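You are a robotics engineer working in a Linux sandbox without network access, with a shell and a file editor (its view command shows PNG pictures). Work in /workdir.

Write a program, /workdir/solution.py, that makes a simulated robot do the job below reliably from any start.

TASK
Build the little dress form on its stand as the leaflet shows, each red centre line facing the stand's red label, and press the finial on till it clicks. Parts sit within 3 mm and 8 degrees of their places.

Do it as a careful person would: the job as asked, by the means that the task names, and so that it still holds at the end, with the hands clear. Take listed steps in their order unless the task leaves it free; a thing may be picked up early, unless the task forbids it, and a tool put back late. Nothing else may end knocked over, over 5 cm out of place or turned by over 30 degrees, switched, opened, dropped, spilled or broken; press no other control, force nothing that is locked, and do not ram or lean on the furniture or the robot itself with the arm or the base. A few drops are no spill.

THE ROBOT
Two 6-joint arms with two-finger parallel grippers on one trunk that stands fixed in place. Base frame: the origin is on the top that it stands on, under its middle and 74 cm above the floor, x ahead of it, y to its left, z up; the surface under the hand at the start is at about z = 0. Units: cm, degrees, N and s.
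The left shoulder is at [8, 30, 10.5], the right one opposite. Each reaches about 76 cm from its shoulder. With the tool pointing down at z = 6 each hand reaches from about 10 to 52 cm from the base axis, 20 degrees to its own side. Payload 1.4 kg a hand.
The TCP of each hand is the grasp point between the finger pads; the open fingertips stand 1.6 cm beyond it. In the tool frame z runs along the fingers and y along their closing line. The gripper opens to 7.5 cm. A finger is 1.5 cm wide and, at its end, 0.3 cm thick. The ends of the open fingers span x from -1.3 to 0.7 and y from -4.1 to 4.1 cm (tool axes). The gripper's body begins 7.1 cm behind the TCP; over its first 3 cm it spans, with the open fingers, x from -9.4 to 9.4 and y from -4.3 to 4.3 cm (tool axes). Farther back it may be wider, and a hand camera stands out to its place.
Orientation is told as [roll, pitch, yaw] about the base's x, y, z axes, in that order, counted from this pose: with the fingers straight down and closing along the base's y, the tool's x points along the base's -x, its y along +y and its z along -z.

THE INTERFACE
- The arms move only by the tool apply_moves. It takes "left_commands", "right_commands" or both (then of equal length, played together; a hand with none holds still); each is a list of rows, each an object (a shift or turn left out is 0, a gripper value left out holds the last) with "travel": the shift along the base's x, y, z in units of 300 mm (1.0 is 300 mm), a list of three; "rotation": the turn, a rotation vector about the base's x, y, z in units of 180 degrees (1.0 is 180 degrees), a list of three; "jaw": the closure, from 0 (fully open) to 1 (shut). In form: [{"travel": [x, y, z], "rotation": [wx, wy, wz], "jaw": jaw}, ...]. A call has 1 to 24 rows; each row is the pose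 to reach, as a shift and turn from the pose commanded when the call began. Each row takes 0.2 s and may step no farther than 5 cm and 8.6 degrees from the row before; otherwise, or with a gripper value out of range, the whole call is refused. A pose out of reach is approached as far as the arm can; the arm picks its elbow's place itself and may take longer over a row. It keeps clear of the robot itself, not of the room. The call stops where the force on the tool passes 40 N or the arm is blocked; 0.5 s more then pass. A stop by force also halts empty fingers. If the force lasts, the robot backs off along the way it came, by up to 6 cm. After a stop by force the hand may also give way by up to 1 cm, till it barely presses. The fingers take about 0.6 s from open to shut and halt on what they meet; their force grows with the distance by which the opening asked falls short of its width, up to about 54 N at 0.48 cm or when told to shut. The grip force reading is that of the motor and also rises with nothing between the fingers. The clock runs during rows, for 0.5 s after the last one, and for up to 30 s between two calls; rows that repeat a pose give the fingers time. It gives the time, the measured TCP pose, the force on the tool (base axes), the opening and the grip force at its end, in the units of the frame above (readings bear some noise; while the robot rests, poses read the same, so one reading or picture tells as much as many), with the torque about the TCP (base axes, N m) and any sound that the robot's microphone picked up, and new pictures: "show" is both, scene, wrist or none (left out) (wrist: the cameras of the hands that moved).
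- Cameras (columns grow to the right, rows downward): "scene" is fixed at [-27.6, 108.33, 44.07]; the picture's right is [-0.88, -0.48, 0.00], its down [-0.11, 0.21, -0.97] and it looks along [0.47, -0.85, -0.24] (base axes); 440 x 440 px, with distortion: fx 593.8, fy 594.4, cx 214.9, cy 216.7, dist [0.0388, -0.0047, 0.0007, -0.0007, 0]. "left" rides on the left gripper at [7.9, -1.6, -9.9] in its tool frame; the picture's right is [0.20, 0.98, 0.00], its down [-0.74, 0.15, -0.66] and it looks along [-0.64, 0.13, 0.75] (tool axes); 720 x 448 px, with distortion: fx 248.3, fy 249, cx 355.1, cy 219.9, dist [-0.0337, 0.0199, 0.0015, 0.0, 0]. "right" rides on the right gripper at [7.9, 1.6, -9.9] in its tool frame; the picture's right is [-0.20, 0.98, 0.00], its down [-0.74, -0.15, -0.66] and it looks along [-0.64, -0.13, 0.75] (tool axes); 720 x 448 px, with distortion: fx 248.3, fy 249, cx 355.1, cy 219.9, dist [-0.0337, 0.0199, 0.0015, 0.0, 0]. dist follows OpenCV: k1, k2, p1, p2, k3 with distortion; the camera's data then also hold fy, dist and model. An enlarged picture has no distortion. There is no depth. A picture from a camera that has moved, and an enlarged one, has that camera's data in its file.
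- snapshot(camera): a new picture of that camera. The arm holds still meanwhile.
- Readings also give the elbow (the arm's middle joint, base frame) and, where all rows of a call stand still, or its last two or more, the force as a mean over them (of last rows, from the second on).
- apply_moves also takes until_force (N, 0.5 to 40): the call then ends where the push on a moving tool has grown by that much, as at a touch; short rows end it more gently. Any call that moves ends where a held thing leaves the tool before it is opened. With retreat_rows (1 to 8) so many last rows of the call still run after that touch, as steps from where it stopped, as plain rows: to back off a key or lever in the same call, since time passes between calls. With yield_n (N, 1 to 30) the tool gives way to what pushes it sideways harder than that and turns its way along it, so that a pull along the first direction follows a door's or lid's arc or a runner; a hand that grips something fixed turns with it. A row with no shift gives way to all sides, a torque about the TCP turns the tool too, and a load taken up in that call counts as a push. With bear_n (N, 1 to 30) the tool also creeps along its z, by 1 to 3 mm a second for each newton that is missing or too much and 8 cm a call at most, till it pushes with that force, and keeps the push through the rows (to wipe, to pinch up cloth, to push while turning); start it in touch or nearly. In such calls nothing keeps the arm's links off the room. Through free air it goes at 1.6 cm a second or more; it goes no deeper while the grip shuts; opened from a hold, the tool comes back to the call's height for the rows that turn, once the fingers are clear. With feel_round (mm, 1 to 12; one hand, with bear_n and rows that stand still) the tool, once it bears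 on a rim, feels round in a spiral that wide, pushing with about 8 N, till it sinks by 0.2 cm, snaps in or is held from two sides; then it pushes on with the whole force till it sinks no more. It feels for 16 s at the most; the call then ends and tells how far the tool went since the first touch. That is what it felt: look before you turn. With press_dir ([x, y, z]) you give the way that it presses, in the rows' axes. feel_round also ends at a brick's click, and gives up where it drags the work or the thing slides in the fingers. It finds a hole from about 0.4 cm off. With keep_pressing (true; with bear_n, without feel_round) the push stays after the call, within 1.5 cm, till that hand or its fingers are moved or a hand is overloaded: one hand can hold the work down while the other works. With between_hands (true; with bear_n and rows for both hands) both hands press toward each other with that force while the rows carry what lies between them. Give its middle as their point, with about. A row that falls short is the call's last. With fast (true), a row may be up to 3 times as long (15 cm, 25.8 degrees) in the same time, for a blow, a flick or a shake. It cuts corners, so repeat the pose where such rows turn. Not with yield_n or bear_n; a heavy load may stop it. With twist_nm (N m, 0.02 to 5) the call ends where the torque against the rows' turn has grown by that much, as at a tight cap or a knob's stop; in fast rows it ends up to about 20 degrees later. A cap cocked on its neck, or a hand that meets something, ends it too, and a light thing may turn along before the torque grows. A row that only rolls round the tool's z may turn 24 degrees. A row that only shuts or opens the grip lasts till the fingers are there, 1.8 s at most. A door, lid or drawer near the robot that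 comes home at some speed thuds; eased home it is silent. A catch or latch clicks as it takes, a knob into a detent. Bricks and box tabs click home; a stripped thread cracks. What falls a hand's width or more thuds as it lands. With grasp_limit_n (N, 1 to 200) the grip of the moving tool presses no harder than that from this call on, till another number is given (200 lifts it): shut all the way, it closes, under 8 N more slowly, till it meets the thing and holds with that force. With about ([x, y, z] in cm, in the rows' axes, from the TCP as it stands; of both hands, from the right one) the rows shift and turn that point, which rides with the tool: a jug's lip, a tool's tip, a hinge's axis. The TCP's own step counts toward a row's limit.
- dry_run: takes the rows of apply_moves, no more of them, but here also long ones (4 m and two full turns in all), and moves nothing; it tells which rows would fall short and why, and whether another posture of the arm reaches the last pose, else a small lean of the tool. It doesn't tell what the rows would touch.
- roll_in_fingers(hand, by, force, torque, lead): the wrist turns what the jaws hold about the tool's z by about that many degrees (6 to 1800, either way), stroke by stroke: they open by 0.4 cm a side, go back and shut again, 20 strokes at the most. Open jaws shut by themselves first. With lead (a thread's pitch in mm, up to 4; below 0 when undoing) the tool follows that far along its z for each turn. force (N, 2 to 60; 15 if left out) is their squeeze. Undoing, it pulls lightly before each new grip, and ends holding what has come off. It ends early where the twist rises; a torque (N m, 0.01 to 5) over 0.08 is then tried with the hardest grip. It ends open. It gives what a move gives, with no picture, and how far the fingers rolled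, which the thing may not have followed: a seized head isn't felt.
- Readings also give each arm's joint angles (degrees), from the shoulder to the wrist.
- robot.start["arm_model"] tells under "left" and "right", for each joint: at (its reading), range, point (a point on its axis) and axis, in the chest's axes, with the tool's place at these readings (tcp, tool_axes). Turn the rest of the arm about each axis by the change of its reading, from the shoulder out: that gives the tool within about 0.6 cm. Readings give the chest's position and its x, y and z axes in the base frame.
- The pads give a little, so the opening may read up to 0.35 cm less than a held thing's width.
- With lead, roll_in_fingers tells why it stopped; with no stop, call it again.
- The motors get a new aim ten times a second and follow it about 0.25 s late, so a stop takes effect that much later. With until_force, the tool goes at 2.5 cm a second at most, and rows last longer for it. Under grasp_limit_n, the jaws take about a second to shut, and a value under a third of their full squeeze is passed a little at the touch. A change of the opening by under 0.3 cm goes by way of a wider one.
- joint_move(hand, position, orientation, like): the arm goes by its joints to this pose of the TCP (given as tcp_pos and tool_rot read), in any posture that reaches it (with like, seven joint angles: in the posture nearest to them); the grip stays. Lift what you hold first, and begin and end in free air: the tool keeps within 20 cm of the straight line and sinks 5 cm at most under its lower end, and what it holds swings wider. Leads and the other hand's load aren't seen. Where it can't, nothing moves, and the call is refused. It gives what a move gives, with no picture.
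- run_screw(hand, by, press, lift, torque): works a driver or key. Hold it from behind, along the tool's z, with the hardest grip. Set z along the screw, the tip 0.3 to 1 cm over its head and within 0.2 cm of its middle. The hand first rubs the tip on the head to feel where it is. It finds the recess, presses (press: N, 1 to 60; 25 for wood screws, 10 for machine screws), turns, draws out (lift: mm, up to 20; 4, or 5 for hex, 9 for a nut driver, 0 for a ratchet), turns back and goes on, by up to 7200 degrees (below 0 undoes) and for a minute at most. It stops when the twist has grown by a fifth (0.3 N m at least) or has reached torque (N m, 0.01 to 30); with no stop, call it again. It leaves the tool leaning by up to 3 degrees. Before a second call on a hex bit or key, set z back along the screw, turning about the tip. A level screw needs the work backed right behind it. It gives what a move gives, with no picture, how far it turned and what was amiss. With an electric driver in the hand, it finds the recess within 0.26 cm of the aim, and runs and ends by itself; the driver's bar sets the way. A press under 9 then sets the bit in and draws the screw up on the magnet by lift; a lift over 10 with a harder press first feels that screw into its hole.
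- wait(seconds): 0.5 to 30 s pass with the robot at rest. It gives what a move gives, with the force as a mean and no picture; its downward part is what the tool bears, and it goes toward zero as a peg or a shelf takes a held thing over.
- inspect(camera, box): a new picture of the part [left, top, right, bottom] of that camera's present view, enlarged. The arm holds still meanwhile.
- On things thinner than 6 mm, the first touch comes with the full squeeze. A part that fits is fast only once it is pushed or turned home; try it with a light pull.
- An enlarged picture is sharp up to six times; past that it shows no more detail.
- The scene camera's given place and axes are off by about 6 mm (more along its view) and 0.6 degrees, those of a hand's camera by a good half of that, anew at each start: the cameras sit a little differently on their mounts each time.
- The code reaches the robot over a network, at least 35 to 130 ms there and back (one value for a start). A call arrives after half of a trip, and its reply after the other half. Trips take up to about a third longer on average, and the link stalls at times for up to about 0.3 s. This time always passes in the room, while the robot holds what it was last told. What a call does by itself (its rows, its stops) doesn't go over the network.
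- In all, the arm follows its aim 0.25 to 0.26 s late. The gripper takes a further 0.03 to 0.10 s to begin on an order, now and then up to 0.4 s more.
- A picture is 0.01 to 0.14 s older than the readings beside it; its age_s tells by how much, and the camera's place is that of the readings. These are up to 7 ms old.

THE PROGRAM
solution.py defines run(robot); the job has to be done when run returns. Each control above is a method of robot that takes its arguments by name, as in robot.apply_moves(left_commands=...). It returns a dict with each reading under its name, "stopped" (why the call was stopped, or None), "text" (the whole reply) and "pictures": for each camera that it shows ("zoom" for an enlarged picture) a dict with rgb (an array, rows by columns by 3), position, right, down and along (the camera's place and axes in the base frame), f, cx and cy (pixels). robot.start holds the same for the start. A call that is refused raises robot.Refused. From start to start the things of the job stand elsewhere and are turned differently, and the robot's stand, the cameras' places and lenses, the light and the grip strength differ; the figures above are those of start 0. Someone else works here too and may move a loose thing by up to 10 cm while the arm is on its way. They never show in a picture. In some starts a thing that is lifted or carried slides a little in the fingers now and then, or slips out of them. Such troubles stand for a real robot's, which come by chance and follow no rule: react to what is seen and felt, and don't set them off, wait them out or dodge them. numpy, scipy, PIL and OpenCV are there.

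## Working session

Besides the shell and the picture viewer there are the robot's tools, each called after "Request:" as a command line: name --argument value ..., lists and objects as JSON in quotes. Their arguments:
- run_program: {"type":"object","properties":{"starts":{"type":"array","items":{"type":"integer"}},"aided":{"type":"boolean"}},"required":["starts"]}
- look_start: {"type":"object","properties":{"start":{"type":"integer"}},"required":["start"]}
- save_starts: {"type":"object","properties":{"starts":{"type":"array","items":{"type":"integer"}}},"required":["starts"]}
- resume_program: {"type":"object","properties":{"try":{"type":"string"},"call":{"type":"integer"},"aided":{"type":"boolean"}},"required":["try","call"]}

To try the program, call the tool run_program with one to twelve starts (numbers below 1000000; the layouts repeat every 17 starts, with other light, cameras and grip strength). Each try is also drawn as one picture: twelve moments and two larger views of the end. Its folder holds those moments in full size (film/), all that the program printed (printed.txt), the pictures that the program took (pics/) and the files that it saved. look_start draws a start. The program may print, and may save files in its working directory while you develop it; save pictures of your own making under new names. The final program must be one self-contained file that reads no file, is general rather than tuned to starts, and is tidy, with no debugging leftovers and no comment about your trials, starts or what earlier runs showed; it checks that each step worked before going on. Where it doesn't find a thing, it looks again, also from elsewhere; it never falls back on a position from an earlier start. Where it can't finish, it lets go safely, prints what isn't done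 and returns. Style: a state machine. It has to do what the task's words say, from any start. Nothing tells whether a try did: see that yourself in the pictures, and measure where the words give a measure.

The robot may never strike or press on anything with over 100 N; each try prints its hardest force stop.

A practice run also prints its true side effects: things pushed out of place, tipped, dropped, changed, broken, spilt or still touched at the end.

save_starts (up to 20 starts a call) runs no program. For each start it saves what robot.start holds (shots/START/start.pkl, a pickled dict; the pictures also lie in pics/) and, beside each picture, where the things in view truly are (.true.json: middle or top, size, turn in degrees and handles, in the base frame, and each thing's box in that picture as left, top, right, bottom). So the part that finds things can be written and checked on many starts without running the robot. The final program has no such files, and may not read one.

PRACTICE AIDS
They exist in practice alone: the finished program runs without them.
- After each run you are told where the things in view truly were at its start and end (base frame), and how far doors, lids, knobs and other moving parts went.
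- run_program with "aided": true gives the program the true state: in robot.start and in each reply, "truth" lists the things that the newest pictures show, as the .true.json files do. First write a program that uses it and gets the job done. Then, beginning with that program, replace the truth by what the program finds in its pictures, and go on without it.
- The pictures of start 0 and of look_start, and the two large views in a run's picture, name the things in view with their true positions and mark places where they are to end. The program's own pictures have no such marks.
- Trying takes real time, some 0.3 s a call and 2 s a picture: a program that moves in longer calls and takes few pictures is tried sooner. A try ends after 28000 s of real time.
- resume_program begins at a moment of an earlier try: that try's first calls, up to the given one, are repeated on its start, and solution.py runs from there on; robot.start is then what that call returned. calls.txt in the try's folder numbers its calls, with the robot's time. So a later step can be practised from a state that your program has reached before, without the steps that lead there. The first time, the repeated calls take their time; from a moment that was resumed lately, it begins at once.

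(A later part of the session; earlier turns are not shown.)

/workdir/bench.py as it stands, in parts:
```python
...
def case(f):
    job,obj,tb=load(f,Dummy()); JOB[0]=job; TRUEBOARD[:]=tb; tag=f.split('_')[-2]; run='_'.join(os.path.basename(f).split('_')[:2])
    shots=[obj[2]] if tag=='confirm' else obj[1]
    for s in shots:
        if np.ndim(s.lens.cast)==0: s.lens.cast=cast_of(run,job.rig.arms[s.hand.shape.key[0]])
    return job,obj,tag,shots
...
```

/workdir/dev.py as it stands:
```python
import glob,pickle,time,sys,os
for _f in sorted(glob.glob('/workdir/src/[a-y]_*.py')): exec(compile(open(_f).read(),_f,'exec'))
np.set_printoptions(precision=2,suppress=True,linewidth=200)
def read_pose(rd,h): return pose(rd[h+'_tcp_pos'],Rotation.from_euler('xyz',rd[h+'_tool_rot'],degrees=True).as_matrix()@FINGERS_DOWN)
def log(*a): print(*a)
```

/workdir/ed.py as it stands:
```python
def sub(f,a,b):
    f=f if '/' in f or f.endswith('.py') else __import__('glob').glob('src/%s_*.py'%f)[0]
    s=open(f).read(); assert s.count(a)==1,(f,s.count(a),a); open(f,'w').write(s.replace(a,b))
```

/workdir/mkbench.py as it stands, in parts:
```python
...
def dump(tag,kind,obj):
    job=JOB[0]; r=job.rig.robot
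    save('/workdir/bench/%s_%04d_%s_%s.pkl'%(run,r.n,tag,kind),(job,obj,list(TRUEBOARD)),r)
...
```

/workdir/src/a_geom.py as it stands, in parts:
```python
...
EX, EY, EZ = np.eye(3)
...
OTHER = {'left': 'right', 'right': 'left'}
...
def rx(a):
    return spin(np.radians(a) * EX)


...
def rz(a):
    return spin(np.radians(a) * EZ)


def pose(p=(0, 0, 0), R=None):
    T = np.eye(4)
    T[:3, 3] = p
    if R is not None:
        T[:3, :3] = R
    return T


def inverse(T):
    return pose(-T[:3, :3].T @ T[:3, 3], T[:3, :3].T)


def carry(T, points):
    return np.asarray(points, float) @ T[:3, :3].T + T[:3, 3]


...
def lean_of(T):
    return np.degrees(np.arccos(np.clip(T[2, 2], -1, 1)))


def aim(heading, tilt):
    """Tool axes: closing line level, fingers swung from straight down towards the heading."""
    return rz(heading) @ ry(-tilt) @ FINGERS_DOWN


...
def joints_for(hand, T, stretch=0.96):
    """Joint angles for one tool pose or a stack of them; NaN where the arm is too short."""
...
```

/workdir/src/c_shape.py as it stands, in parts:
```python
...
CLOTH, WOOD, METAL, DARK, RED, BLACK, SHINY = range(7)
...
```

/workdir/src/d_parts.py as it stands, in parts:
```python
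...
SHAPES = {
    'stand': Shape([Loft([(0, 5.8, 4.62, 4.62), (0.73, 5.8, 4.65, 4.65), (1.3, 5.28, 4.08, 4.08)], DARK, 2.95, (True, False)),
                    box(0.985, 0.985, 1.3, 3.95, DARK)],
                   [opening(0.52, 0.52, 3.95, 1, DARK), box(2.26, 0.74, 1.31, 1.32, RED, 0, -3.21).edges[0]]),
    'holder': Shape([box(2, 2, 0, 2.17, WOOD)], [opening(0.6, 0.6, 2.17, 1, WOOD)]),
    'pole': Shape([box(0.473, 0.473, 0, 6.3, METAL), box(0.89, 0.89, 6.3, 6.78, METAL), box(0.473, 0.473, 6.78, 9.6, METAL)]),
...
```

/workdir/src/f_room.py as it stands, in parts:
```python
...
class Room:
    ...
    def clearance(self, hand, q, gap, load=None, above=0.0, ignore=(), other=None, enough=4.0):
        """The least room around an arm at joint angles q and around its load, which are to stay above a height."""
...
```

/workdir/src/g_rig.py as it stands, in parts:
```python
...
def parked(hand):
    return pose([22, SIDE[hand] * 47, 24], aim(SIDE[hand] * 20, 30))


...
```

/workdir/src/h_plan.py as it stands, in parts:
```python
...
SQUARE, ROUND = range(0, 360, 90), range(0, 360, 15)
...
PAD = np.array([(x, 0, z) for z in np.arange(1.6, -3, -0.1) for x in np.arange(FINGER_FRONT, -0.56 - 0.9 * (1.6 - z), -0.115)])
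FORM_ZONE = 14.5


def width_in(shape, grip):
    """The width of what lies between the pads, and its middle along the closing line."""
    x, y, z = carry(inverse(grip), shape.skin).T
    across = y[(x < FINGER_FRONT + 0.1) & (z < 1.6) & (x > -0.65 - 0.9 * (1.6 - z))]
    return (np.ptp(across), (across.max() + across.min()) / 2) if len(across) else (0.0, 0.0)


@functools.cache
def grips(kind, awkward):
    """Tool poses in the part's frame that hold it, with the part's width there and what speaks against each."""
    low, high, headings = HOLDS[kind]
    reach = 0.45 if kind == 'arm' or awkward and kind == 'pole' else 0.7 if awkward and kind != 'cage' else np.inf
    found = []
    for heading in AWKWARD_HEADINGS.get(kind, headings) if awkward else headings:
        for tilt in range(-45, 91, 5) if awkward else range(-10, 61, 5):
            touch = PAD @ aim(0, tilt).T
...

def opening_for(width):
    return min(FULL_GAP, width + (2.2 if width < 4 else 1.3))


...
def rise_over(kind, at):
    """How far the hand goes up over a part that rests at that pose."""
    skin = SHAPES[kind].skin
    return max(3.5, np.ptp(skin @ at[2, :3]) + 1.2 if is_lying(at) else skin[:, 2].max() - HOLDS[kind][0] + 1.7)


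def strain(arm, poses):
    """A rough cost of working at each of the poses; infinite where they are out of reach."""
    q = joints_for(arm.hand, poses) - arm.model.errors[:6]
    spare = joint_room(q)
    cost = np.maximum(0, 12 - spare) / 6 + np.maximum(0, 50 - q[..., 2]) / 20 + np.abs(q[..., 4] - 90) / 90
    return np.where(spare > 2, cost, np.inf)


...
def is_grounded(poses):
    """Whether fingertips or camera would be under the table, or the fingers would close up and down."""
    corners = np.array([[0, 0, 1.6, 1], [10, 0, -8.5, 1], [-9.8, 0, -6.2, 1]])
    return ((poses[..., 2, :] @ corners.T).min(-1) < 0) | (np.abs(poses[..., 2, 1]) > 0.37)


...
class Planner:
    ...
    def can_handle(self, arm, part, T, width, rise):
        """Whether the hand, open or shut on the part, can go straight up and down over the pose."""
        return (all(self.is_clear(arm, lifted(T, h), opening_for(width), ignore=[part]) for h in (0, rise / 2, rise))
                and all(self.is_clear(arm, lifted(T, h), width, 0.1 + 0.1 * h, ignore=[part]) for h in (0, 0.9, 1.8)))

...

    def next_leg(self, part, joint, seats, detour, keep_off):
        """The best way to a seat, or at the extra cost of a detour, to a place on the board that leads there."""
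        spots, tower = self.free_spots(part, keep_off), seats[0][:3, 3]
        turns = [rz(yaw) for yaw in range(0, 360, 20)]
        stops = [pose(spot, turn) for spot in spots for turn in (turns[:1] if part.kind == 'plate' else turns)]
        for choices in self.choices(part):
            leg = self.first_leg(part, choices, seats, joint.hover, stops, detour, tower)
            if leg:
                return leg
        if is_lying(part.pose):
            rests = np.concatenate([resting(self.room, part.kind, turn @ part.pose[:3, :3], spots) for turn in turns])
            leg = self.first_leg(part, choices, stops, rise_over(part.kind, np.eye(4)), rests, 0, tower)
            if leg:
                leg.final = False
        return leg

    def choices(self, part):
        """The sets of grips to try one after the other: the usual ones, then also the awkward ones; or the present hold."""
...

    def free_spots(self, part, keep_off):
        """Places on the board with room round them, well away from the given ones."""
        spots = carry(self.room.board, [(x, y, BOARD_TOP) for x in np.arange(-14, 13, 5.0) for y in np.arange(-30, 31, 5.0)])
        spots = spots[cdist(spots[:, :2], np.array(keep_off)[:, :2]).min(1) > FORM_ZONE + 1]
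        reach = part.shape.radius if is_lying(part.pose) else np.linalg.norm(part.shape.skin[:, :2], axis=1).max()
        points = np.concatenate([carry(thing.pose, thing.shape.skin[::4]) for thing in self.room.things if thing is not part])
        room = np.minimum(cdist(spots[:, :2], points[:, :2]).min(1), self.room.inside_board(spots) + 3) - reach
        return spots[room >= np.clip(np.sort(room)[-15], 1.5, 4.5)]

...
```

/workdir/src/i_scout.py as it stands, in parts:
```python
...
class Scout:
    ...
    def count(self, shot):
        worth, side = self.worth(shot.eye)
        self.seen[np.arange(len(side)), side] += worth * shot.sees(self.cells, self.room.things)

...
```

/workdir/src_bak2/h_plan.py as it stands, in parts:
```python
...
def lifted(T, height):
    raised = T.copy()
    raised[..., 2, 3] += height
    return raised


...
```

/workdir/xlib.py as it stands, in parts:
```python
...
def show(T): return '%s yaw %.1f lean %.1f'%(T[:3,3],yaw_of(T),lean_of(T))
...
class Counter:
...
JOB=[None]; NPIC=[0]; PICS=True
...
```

```bash
cd /workdir; cat > t47.py <<'F'
# rough drop statistics with my own part models
exec(open('dev.py').read()); import mujoco
rng=np.random.default_rng(0); OUT={}
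for k in ('pole','cage','hip','waist','bust','arm','neck','finial'):
    sh=SHAPES[k]; A=G=''
    for i,s in enumerate(sh.bulk):
        P=s.skin; P=P[ConvexHull(P).vertices]/100
        A+='<mesh name="m%d" vertex="%s"/>'%(i,' '.join('%.5f'%x for x in P.ravel())); G+='<geom type="mesh" mesh="m%d" density="%d" friction="0.7 0.005 0.0005" condim="6" solref="0.006 1"/>'%(i,400 if s.paint in (CLOTH,WOOD) else 2000)
    m=mujoco.MjModel.from_xml_string('<mujoco><option timestep="0.002" cone="elliptic"/><asset>%s</asset><worldbody><geom type="plane" size="1 1 .1" solref="0.006 1" friction="0.7 0.005 0.0005"/><body><freejoint/>%s</body></worldbody></mujoco>'%(A,G))
    res=[]
    for t in range(150):
        d=mujoco.MjData(m); R=Rotation.from_rotvec(np.radians(rng.normal(size=3)*[6,6,90]))
        d.qpos[:3]=[0,0,rng.uniform(.04,.27)]; d.qpos[3:]=np.roll(R.as_quat(),1); d.qvel[:3]=rng.normal(size=3)*[.08,.08,.05]; d.qvel[3:]=rng.normal(size=3)*1.0
        mujoco.mj_step(m,d,2000)
        res.append(pose(d.qpos[:3]*100,Rotation.from_quat(np.roll(d.qpos[3:],-1)).as_matrix()))
    OUT[k]=res
    c=collections.Counter((int(round(lean_of(T)/10)*10),int(round(np.degrees(np.arctan2(-T[2,1],-T[2,0]))/45)*45) if lean_of(T)>5 and k not in('neck','finial') else 0) for T in res)
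    print(k,c.most_common(),'travel %.1f'%np.mean([np.hypot(*T[:2,3]) for T in res]))
pickle.dump(OUT,open('drops.pkl','wb'))
F
python t47.py
```

```text
pole [((90, -180), 41), ((90, 0), 40), ((90, 90), 32), ((90, -90), 29), ((0, 0), 5), ((90, 180), 3)] travel 2.5
cage [((0, 0), 131), ((90, 90), 5), ((180, 135), 4), ((90, -90), 4), ((180, -135), 3), ((180, -180), 2), ((90, 135), 1)] travel 3.2
hip [((0, 0), 72), ((90, -90), 50), ((90, 90), 24), ((100, 90), 2), ((150, 90), 1), ((180, 90), 1)] travel 10.1
waist [((0, 0), 123), ((90, -90), 13), ((90, 90), 13), ((140, 90), 1)] travel 3.1
bust [((120, -90), 58), ((90, 90), 54), ((0, 0), 37), ((70, -180), 1)] travel 5.0
arm [((90, -135), 40), ((80, -180), 33), ((90, 135), 29), ((90, 0), 23), ((0, 0), 9), ((90, -45), 7), ((80, 180), 6), ((90, 45), 3)] travel 2.5
neck [((90, 0), 67), ((0, 0), 56), ((100, 0), 27)] travel 2.4
finial [((90, 0), 118), ((0, 0), 32)] travel 2.4
```

```bash
cd /workdir; sed -i "s/^DROPS=pickle/__name__='__main__'\nDROPS=pickle/" t48.py; export OMP_NUM_THREADS=1 OPENBLAS_NUM_THREADS=1; time ALL=1 timeout 560 python t48.py 12 bust hip
```

```text
   invented second arm
   invented hip
   invented finial
   invented finial
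   invented second arm
bust 5 / 12
   BAD bust seed 0 layout 14 at [36. 14.] stand 12 lean 115 axis 47 cpu 3 plat:lU there is no way to take the bust there is no way to take the bust there is no way to take the bust
   BAD bust seed 1 layout 8 at [31. 16.] stand 13 lean 90 axis -36 cpu 4 neck:lU there is no way to take the bust there is no way to take the bust there is no way to take the bust
   ok  bust seed 2 layout 14 at [36. 16.] stand 14 lean 115 axis -180 cpu 3 bust:lU bust:lF
   BAD bust seed 3 layout 13 at [44. 36.] stand 40 lean 115 axis -113 cpu 2 there is no way to take the bust there is no way to take the bust there is no way to take the bust
   ok  bust seed 4 layout 12 at [39. 13.] stand 26 lean 90 axis -158 cpu 2 bust:lF
   BAD bust seed 5 layout 11 at [46. 10.] stand 14 lean 115 axis -152 cpu 5 firs:lU there is no way to take the bust there is no way to take the bust there is no way to take the bust
   ok  bust seed 6 layout 7 at [37. 19.] stand 17 lean 90 axis -172 cpu 4 bust:lU bust:rF
   ok  bust seed 7 layout 16 at [43. 28.] stand 23 lean 115 axis 157 cpu 5 bust:lU bust:lF
   BAD bust seed 8 layout 12 at [51. 15.] stand 34 lean 115 axis -100 cpu 2 there is no way to take the bust there is no way to take the bust there is no way to take the bust
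   BAD bust seed 9 layout 7 at [30. 12.] stand 9 lean 115 axis -122 cpu 3 there is no way to take the bust there is no way to take the bust there is no way to take the bust
   BAD bust seed 10 layout 13 at [50. 20.] stand 28 lean 115 axis 53 cpu 3 neck:lU there is no way to take the bust there is no way to take the bust there is no way to take the bust
   ok  bust seed 11 layout 2 at [19. 33.] stand 28 lean 91 axis 88 cpu 1 bust:lF
   invented finial
   invented finial
   invented second arm
   invented second arm
   invented hip
hip 4 / 12
   BAD hip seed 0 layout 14 at [ 33. -11.] stand 14 lean 94 axis -128 cpu 3 wais:lU there is no way to take the hip there is no way to take the hip there is no way to take the hip
   BAD hip seed 1 layout 8 at [ 45. -21.] stand 28 lean 94 axis -51 cpu 4 firs:lU neck:rU fini:rU there is no way to take the hip there is no way to take the hip there is no way to take the hip
   BAD hip seed 2 layout 14 at [39. -8.] stand 13 lean 94 axis -19 cpu 3 wais:lU there is no way to take the hip there is no way to take the hip there is no way to take the hip
   ok  hip seed 3 layout 13 at [ 34. -18.] stand 16 lean 87 axis 149 cpu 1 hip:rF
   ok  hip seed 4 layout 12 at [ 26. -45.] stand 34 lean 94 axis -150 cpu 7 hip:rU hip:rF
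   BAD hip seed 5 layout 11 at [ 47. -14.] stand 27 lean 91 axis 47 cpu 3 seco:rU plat:rU there is no way to take the hip there is no way to take the hip there is no way to take the hip
   BAD hip seed 6 layout 7 at [ 43. -18.] stand 24 lean 94 axis 173 cpu 2 there is no way to take the hip there is no way to take the hip there is no way to take the hip
   BAD hip seed 7 layout 16 at [20. 19.] stand 16 lean 90 axis 178 cpu 1 there is no way to take the hip there is no way to take the hip there is no way to take the hip
   ok  hip seed 8 layout 12 at [ 23. -20.] stand 12 lean 102 axis -65 cpu 1 hip:rF
   BAD hip seed 9 layout 7 at [42. -9.] stand 16 lean 94 axis 160 cpu 3 neck:rU there is no way to take the hip there is no way to take the hip there is no way to take the hip
   BAD hip seed 10 layout 13 at [ 29. -15.] stand 13 lean 94 axis -115 cpu 3 fini:rU neck:rU there is no way to take the hip there is no way to take the hip there is no way to take the hip
   ok  hip seed 11 layout 2 at [ 45. -26.] stand 36 lean 94 axis -96 cpu 2 hip:rU hip:lF
real	0m40.071s
user	1m15.016s
sys	0m0.354s
```

```bash
cd /workdir; cat > t49.py <<'F'
sys=__import__('sys'); args=sys.argv[1:]; sys.argv[1:]=['none']
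exec(open('t48.py').read())
name=args[0].replace('_',' ')
class Stop(Exception): pass
def nl(self,part,joint,seats,detour,keep_off):
    if part is not JOB[0].parts[name]: return _nl(self,part,joint,seats,detour,keep_off)
    print('part',show(part.pose),'middle',part.middle)
    poses,widths,dis=self.choices(part)[0]
    for g in range(len(poses)):
        T=part.pose@poses[g]
        if is_grounded(T): continue
        r=[]
        for arm in self.rig.arms.values():
            s=strain(arm,T[None])[0]
            r.append('%5.1f %s clr %.2f'%(s,self.can_handle(arm,part,T,widths[g],rise_over(part.kind,part.pose)) if s<99 else '-',self.room.clearance(arm.hand,joints_for(arm.hand,T),opening_for(widths[g]),other=self.parked[OTHER[arm.hand]],ignore=[part]) if s<99 else 0))
        print('  grip head %4.0f tilt %3.0f camup %d w %.1f | world tilt %3.0f'%(np.degrees(np.arctan2(poses[g][0,1],poses[g][1,1])),180-lean_of(poses[g]),poses[g][2,0]>0,widths[g],180-lean_of(T)),r)
    raise Stop
_nl=Planner.next_leg; Planner.next_leg=nl
for s in args[1:]:
    try: case((name,int(s)))
    except Stop: pass
F
python t49.py hip 7 6; python t49.py bust 3
```

```text
   invented hip
part [23.83 19.09  3.64] yaw 90.4 lean 89.8 middle [20.43 19.18  3.49]
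  grip head  -90 tilt  40 camup 0 w 2.4 | world tilt  50 ['  0.5 False clr -3.73', '  2.4 False clr -2.49']
  grip head  -90 tilt  45 camup 0 w 2.4 | world tilt  45 ['  0.5 False clr -3.79', '  2.2 False clr -3.57']
  grip head  -90 tilt  50 camup 0 w 2.4 | world tilt  40 ['  0.4 False clr -3.36', '  2.1 False clr -4.43']
  grip head  -90 tilt  55 camup 0 w 2.4 | world tilt  35 ['  0.4 False clr -2.40', '  2.1 False clr -5.34']
  grip head  -90 tilt  60 camup 0 w 2.4 | world tilt  30 ['  0.3 False clr -1.46', '  2.2 False clr -6.20']
  grip head  -90 tilt  40 camup 0 w 2.4 | world tilt  50 ['  0.5 False clr -3.73', '  2.5 False clr -2.54']
  grip head  -90 tilt  45 camup 0 w 2.4 | world tilt  45 ['  0.5 False clr -3.79', '  2.3 False clr -3.61']
  grip head  -90 tilt  50 camup 0 w 2.4 | world tilt  40 ['  0.4 False clr -3.17', '  2.2 False clr -4.44']
  grip head  -90 tilt  55 camup 0 w 2.4 | world tilt  35 ['  0.4 False clr -2.17', '  2.2 False clr -5.45']
  grip head  -90 tilt  60 camup 0 w 2.4 | world tilt  30 ['  0.3 False clr -1.37', '  2.3 False clr -6.29']
  grip head  -90 tilt  65 camup 0 w 2.4 | world tilt  25 ['  0.3 False clr -1.35', '  2.5 False clr -6.59']
  grip head  -90 tilt  70 camup 0 w 2.4 | world tilt  20 ['  0.2 False clr -1.44', '  inf - clr 0.00']
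  grip head  -90 tilt  75 camup 0 w 2.4 | world tilt  15 ['  0.4 False clr -1.49', '  inf - clr 0.00']
  grip head  -90 tilt  80 camup 0 w 2.4 | world tilt  10 ['  1.5 False clr -1.36', '  inf - clr 0.00']
  grip head  -90 tilt  85 camup 0 w 2.4 | world tilt   5 ['  inf - clr 0.00', '  inf - clr 0.00']
  grip head  -90 tilt  90 camup 0 w 2.4 | world tilt   2 ['  inf - clr 0.00', '  inf - clr 0.00']
   invented second arm
part [ 46.32 -18.12   3.46] yaw -99.6 lean 94.2 middle [ 42.94 -17.72   3.38]
  grip head   90 tilt  45 camup 0 w 2.4 | world tilt  49 ['  inf - clr 0.00', '  inf - clr 0.00']
  grip head   90 tilt  50 camup 0 w 2.4 | world tilt  44 ['  inf - clr 0.00', '  inf - clr 0.00']
  grip head   90 tilt  55 camup 0 w 2.4 | world tilt  39 ['  inf - clr 0.00', '  inf - clr 0.00']
  grip head   90 tilt  60 camup 0 w 2.4 | world tilt  34 ['  inf - clr 0.00', '  inf - clr 0.00']
  grip head   90 tilt  45 camup 0 w 2.4 | world tilt  49 ['  inf - clr 0.00', '  inf - clr 0.00']
  grip head   90 tilt  50 camup 0 w 2.4 | world tilt  44 ['  inf - clr 0.00', '  inf - clr 0.00']
  grip head   90 tilt  55 camup 0 w 2.4 | world tilt  39 ['  inf - clr 0.00', '  inf - clr 0.00']
  grip head   90 tilt  60 camup 0 w 2.4 | world tilt  34 ['  inf - clr 0.00', '  inf - clr 0.00']
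  grip head   90 tilt  65 camup 0 w 2.4 | world tilt  29 ['  inf - clr 0.00', '  inf - clr 0.00']
  grip head   90 tilt  70 camup 0 w 2.4 | world tilt  24 ['  inf - clr 0.00', '  inf - clr 0.00']
  grip head   90 tilt  75 camup 0 w 2.4 | world tilt  19 ['  inf - clr 0.00', '  inf - clr 0.00']
  grip head   90 tilt  80 camup 0 w 2.4 | world tilt  14 ['  inf - clr 0.00', '  inf - clr 0.00']
  grip head   90 tilt  85 camup 0 w 2.4 | world tilt  10 ['  inf - clr 0.00', '  inf - clr 0.00']
  grip head   90 tilt  90 camup 0 w 2.4 | world tilt   5 ['  inf - clr 0.00', '  inf - clr 0.00']
part [45.56 39.57  4.35] yaw -19.6 lean 115.3 middle [44.17 36.22  2.17]
  grip head  -90 tilt  70 camup 1 w 3.8 | world tilt  45 ['  0.5 False clr -0.05', '  inf - clr 0.00']
  grip head   90 tilt  75 camup 0 w 1.3 | world tilt  40 ['  0.4 False clr -1.18', '  inf - clr 0.00']
  grip head  -90 tilt  75 camup 1 w 4.2 | world tilt  40 ['  0.4 False clr -0.06', '  inf - clr 0.00']
  grip head   90 tilt  80 camup 0 w 1.3 | world tilt  35 ['  0.4 False clr -0.19', '  inf - clr 0.00']
  grip head  -90 tilt  80 camup 1 w 5.8 | world tilt  35 ['  0.4 False clr -0.02', '  inf - clr 0.00']
  grip head   90 tilt  85 camup 0 w 1.3 | world tilt  30 ['  0.3 False clr -0.09', '  inf - clr 0.00']
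  grip head  -90 tilt  85 camup 1 w 6.5 | world tilt  30 ['  0.3 False clr -0.01', '  inf - clr 0.00']
  grip head   90 tilt  90 camup 0 w 1.3 | world tilt  26 ['  0.3 False clr -0.07', '  inf - clr 0.00']
```

```bash
cd /workdir; export OMP_NUM_THREADS=1 OPENBLAS_NUM_THREADS=1; time timeout 1500 python t48.py 20 pole first_arm second_arm neck finial waist 2>&1 | grep -v invented | cut -c1-200
```

```text
Still running in the background as job /tmp/bash_jobs.1000/6b6708b74ba9 (pid 9870).
```

```bash
cat /tmp/bash_jobs.1000/6b6708b74ba9/stdout; ps aux | grep t48 | head
```

```text
pole 16 / 20
   BAD pole seed 6 layout 7 at [32. 11.] stand 8 lean 86 axis -17 cpu 2 bust:lU there is no way to take the pole there is no way to take the pole there is no way to take the pole
   BAD pole seed 7 layout 16 at [40. 18.] stand 13 lean 86 axis -21 cpu 4 seco:lU bust:lU there is no way to take the pole there is no way to take the pole there is no way to take the pole
   BAD pole seed 9 layout 7 at [32. 11.] stand 8 lean 86 axis -30 cpu 1 bust:lU there is no way to take the pole there is no way to take the pole there is no way to take the pole
   BAD pole seed 13 layout 15 at [34.  6.] stand 8 lean 86 axis -171 cpu 4 plat:lU hip:rU there is no way to take the pole there is no way to take the pole there is no way to take the pole
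first arm 15 / 20
   BAD first arm seed 7 layout 16 at [30.  1.] stand 7 lean 91 axis -12 cpu 5 plat:rU there is no way to take the first arm there is no way to take the first arm there is no way to take the first arm
   BAD first arm seed 10 layout 13 at [39. -3.] stand 8 lean 88 axis -133 cpu 6 neck:rU there is no way to take the first arm there is no way to take the first arm there is no way to take the first ar
   BAD first arm seed 13 layout 15 at [14. -6.] stand 18 lean 97 axis 158 cpu 5 there is no way to take the first arm there is no way to take the first arm there is no way to take the first arm
   BAD first arm seed 14 layout 2 at [41.  2.] stand 11 lean 79 axis 179 cpu 3 there is no way to take the first arm there is no way to take the first arm there is no way to take the first arm
   BAD first arm seed 16 layout 9 at [ 35. -14.] stand 13 lean 88 axis 121 cpu 6 neck:rU there is no way to take the first arm there is no way to take the first arm there is no way to take the first a
second arm 14 / 20
   BAD second arm seed 4 layout 12 at [11. 10.] stand 30 lean 88 axis -120 cpu 62 seco:rL there is no way for the right arm there is no place for the second arm
   BAD second arm seed 5 layout 11 at [23.  7.] stand 8 lean 91 axis -96 cpu 141 seco:rL there is no way for the right arm seco:lL there is no way for the left arm there is no place for the second arm
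   BAD second arm seed 8 layout 12 at [19. -8.] stand 13 lean 88 axis -84 cpu 83 seco:rL there is no way for the right arm there is no place for the second arm
   BAD second arm seed 14 layout 2 at [33. 16.] stand 8 lean 88 axis 5 cpu 3 there is no way to take the second arm there is no way to take the second arm there is no way to take the second arm
   BAD second arm seed 15 layout 15 at [22. -2.] stand 10 lean 88 axis 0 cpu 3 there is no way to take the second arm there is no way to take the second arm there is no way to take the second arm
   BAD second arm seed 16 layout 9 at [46. -1.] stand 15 lean 88 axis -20 cpu 3 there is no way to take the second arm there is no way to take the second arm there is no way to take the second arm
neck 3 / 20
   BAD neck seed 0 layout 14 at [23. -6.] stand 13 lean 93 axis 3 cpu 8 there is no way to take the neck there is no way to take the neck there is no way to take the neck
   BAD neck seed 1 layout 8 at [39.  7.] stand 8 lean 93 axis -2 cpu 6 there is no way to take the neck there is no way to take the neck there is no way to take the neck
   BAD neck seed 2 layout 14 at [25. -1.] stand 8 lean 93 axis 38 cpu 8 there is no way to take the neck there is no way to take the neck there is no way to take the neck
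   BAD neck seed 4 layout 12 at [ 44. -10.] stand 12 lean 98 axis 97 cpu 8 there is no way to take the neck there is no way to take the neck there is no way to take the neck
   BAD neck seed 5 layout 11 at [25.  2.] stand 9 lean 93 axis 122 cpu 14 there is no way to take the neck there is no way to take the neck there is no way to take the neck
   BAD neck seed 6 layout 7 at [40.  6.] stand 9 lean 93 axis 29 cpu 6 there is no way to take the neck there is no way to take the neck there is no way to take the neck
   BAD neck seed 7 layout 16 at [ 31. -11.] stand 19 lean 98 axis 14 cpu 18 fini:lU there is no way to take the neck there is no way to take the neck there is no way to take the neck
   BAD neck seed 8 layout 12 at [43. -7.] stand 12 lean 93 axis -138 cpu 8 there is no way to take the neck there is no way to take the neck there is no way to take the neck
   BAD neck seed 9 layout 7 at [38.  3.] stand 6 lean 98 axis -96 cpu 7 there is no way to take the neck there is no way to take the neck there is no way to take the neck
   BAD neck seed 10 layout 13 at [ 27. -10.] stand 9 lean 93 axis -123 cpu 10 fini:rU there is no way to take the neck there is no way to take the neck there is no way to take the neck
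   BAD neck seed 11 layout 2 at [ 23. -20.] stand 29 lean 95 axis -118 cpu 29 plat:lU there is no way to take the neck there is no way to take the neck there is no way to take the neck
   BAD neck seed 13 layout 15 at [ 41. -15.] stand 15 lean 93 axis 131 cpu 28 plat:rU there is no way to take the neck there is no way to take the neck there is no way to take the neck
   BAD neck seed 15 layout 15 at [ 38. -22.] stand 21 lean 93 axis -37 cpu 25 plat:rU there is no way to take the neck there is no way to take the neck there is no way to take the neck
   BAD neck seed 16 layout 9 at [ 42. -17.] stand 18 lean 98 axis -97 cpu 6 there is no way to take the neck there is no way to take the neck there is no way to take the neck
   BAD neck seed 17 layout 12 at [ 39. -18.] stand 10 lean 93 axis 146 cpu 8 there is no way to take the neck there is no way to take the neck there is no way to take the neck
   BAD neck seed 18 layout 15 at [ 44. -16.] stand 19 lean 96 axis -128 cpu 25 there is no way to take the neck there is no way to take the neck there is no way to take the neck
   BAD neck seed 19 layout 10 at [32. 10.] stand 12 lean 93 axis -84 cpu 6 there is no way to take the neck there is no way to take the neck there is no way to take the neck
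finial 12 / 20
   BAD finial seed 4 layout 12 at [27. -6.] stand 8 lean 85 axis 62 cpu 12 there is no way to take the finial there is no way to take the finial there is no way to take the finial
   BAD finial seed 5 layout 11 at [41. 23.] stand 18 lean 85 axis -39 cpu 12 there is no way to take the finial there is no way to take the finial there is no way to take the finial
   BAD finial seed 8 layout 12 at [20. -2.] stand 15 lean 85 axis -31 cpu 600 fini:rL there is no way for the right arm
   BAD finial seed 11 layout 2 at [41.  7.] stand 10 lean 85 axis 100 cpu 12 there is no way to take the finial there is no way to take the finial there is no way to take the finial
   BAD finial seed 13 layout 15 at [38. -0.] stand 7 lean 85 axis 133 cpu 13 there is no way to take the finial there is no way to take the finial there is no way to take the finial
   BAD finial seed 16 layout 9 at [35.  7.] stand 10 lean 85 axis 102 cpu 13 there is no way to take the finial there is no way to take the finial there is no way to take the finial
   BAD finial seed 18 layout 15 at [39. -3.] stand 8 lean 85 axis 84 cpu 12 there is no way to take the finial there is no way to take the finial there is no way to take the finial
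   BAD finial seed 19 layout 10 at [39.  0.] stand 8 lean 85 axis 45 cpu 12 there is no way to take the finial there is no way to take the finial there is no way to take the finial
waist 13 / 20
   BAD waist seed 0 layout 14 at [35. 14.] stand 11 lean 93 axis -138 cpu 4 plat:lU there is no way to take the waist there is no way to take the waist there is no way to take the waist
   BAD waist seed 2 layout 14 at [40. 19.] stand 18 lean 93 axis -99 cpu 5 plat:lU neck:lU there is no way to take the waist there is no way to take the waist there is no way to take the waist
   BAD waist seed 3 layout 13 at [14. 27.] stand 34 lean 89 axis -14 cpu 3 firs:lU there is no way to take the waist there is no way to take the waist there is no way to take the waist
   BAD waist seed 6 layout 7 at [10. 16.] stand 25 lean 93 axis 83 cpu 2 there is no way to take the waist there is no way to take the waist there is no way to take the waist
   BAD waist seed 13 layout 15 at [38.  8.] stand 12 lean 93 axis -106 cpu 4 fini:lU there is no way to take the waist there is no way to take the waist there is no way to take the waist
   BAD waist seed 15 layout 15 at [39.  1.] stand 8 lean 89 axis -133 cpu 4 fini:lU there is no way to take the waist there is no way to take the waist there is no way to take the waist
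   BAD waist seed 16 layout 9 at [18. -1.] stand 13 lean 93 axis 29 cpu 2 there is no way to take the waist there is no way to take the waist there is no way to take the waist
agent    10233  0.0  0.0   4320  2628 ?        S    22:16   0:00 grep t48
```

```bash
cd /workdir; cat > /tmp/p.py <<'F'
from ed import sub
sub('h','''FORM_ZONE = 14.5
''','''FORM_ZONE = 14.5

# Where they may take a part that lies, to move it or stand it up: points between the pads, closing lines, the width at most.
ACROSS, ALONG = [rz(turn) @ EY for turn in ROUND], [EZ, -EZ]
LYING_HOLDS = {
    'pole': [(np.outer((1.5, 4.6, 8.4), EZ), [EX, -EX, EY, -EY], 1.0)],
    'arm': [(np.outer((1.4, 3.4, 5.2), EZ), ACROSS, 3.2)],
    'neck': [([(0, 0, 1.6)], ACROSS, 3.4), (np.array(ACROSS[::3]) + 1.2 * EZ, ALONG, 2.5)],
    'finial': [([(0, 0, 2.05)], ACROSS, 2.4)],
    'hip': [([(0, 0, 6.4)], [EX, -EX], 2.4), ([(0, 1.45, 3), (0, -1.45, 3), (2.4, 0, 3), (-2.4, 0, 3)], ALONG, 5.7)],
    'waist': [([(0, 0, 4.0)], [EX, -EX], 2.4), ([(0, 1.45, 2), (0, -1.45, 2), (2.4, 0, 2), (-2.4, 0, 2)], ALONG, 3.3)],
    'bust': [([(0, 0, 8.0)], [EX, -EX], 1.4), ([(5.1, 0, 4.6), (-5.1, 0, 4.6)], ALONG, 1.2)],
    'cage': [([(0, 0, 2.6)], [EX, -EX, EY, -EY], 5.5), ([(0, 2, 1.5), (0, -2, 1.5)], ALONG, 3.0)],
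}

# How far a part may lean when it is let go, and still rock back onto its foot.
SAFE_LEAN = {'neck': 24, 'finial': 14, 'hip': 20, 'waist': 24, 'bust': 12, 'cage': 24}
''')
sub('h','''def opening_for(width):''','''def lying_grips(part):
    """Grips from above for a part as it lies, told like the others."""
    back, floor, found = inverse(part.pose), carry(part.pose, part.shape.skin)[:, 2].min(), []
    for points, lines, most_width in LYING_HOLDS.get(part.kind, ()):
        for point, line in itertools.product(carry(part.pose, points), lines @ part.pose[:3, :3].T):
            for tilt in range(-40, 49, 8) if abs(line[2]) < 0.46 else ():
                R = rz(np.degrees(np.arctan2(-line[0], line[1]))) @ rx(np.degrees(np.arcsin(line[2]))) @ aim(0, tilt)
                T = pose(point - 1.15 * R[:, 2], R)
                too_low = floor + 0.15 - carry(T, PAD)[:, 2].min() + abs(line[2]) * (most_width / 2 + 1.4)
                grip = back @ lifted(T, max(0, too_low))
                width, middle = width_in(part.shape, grip)
                if too_low < 0.3 and 0.8 < width < most_width:
                    found.append((grip @ pose(middle * EY), width, abs(tilt) / 40 + 2 * abs(line[2]) + 3 * max(0, too_low)))
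    return found


def opening_for(width):''')
F
python - <<'F'
s=open('/workdir/src/h_plan.py').read()
print(s[s.index('    def next_leg'):s.index('    def free_spots')].count('\n'))
F
```

```text
67
```

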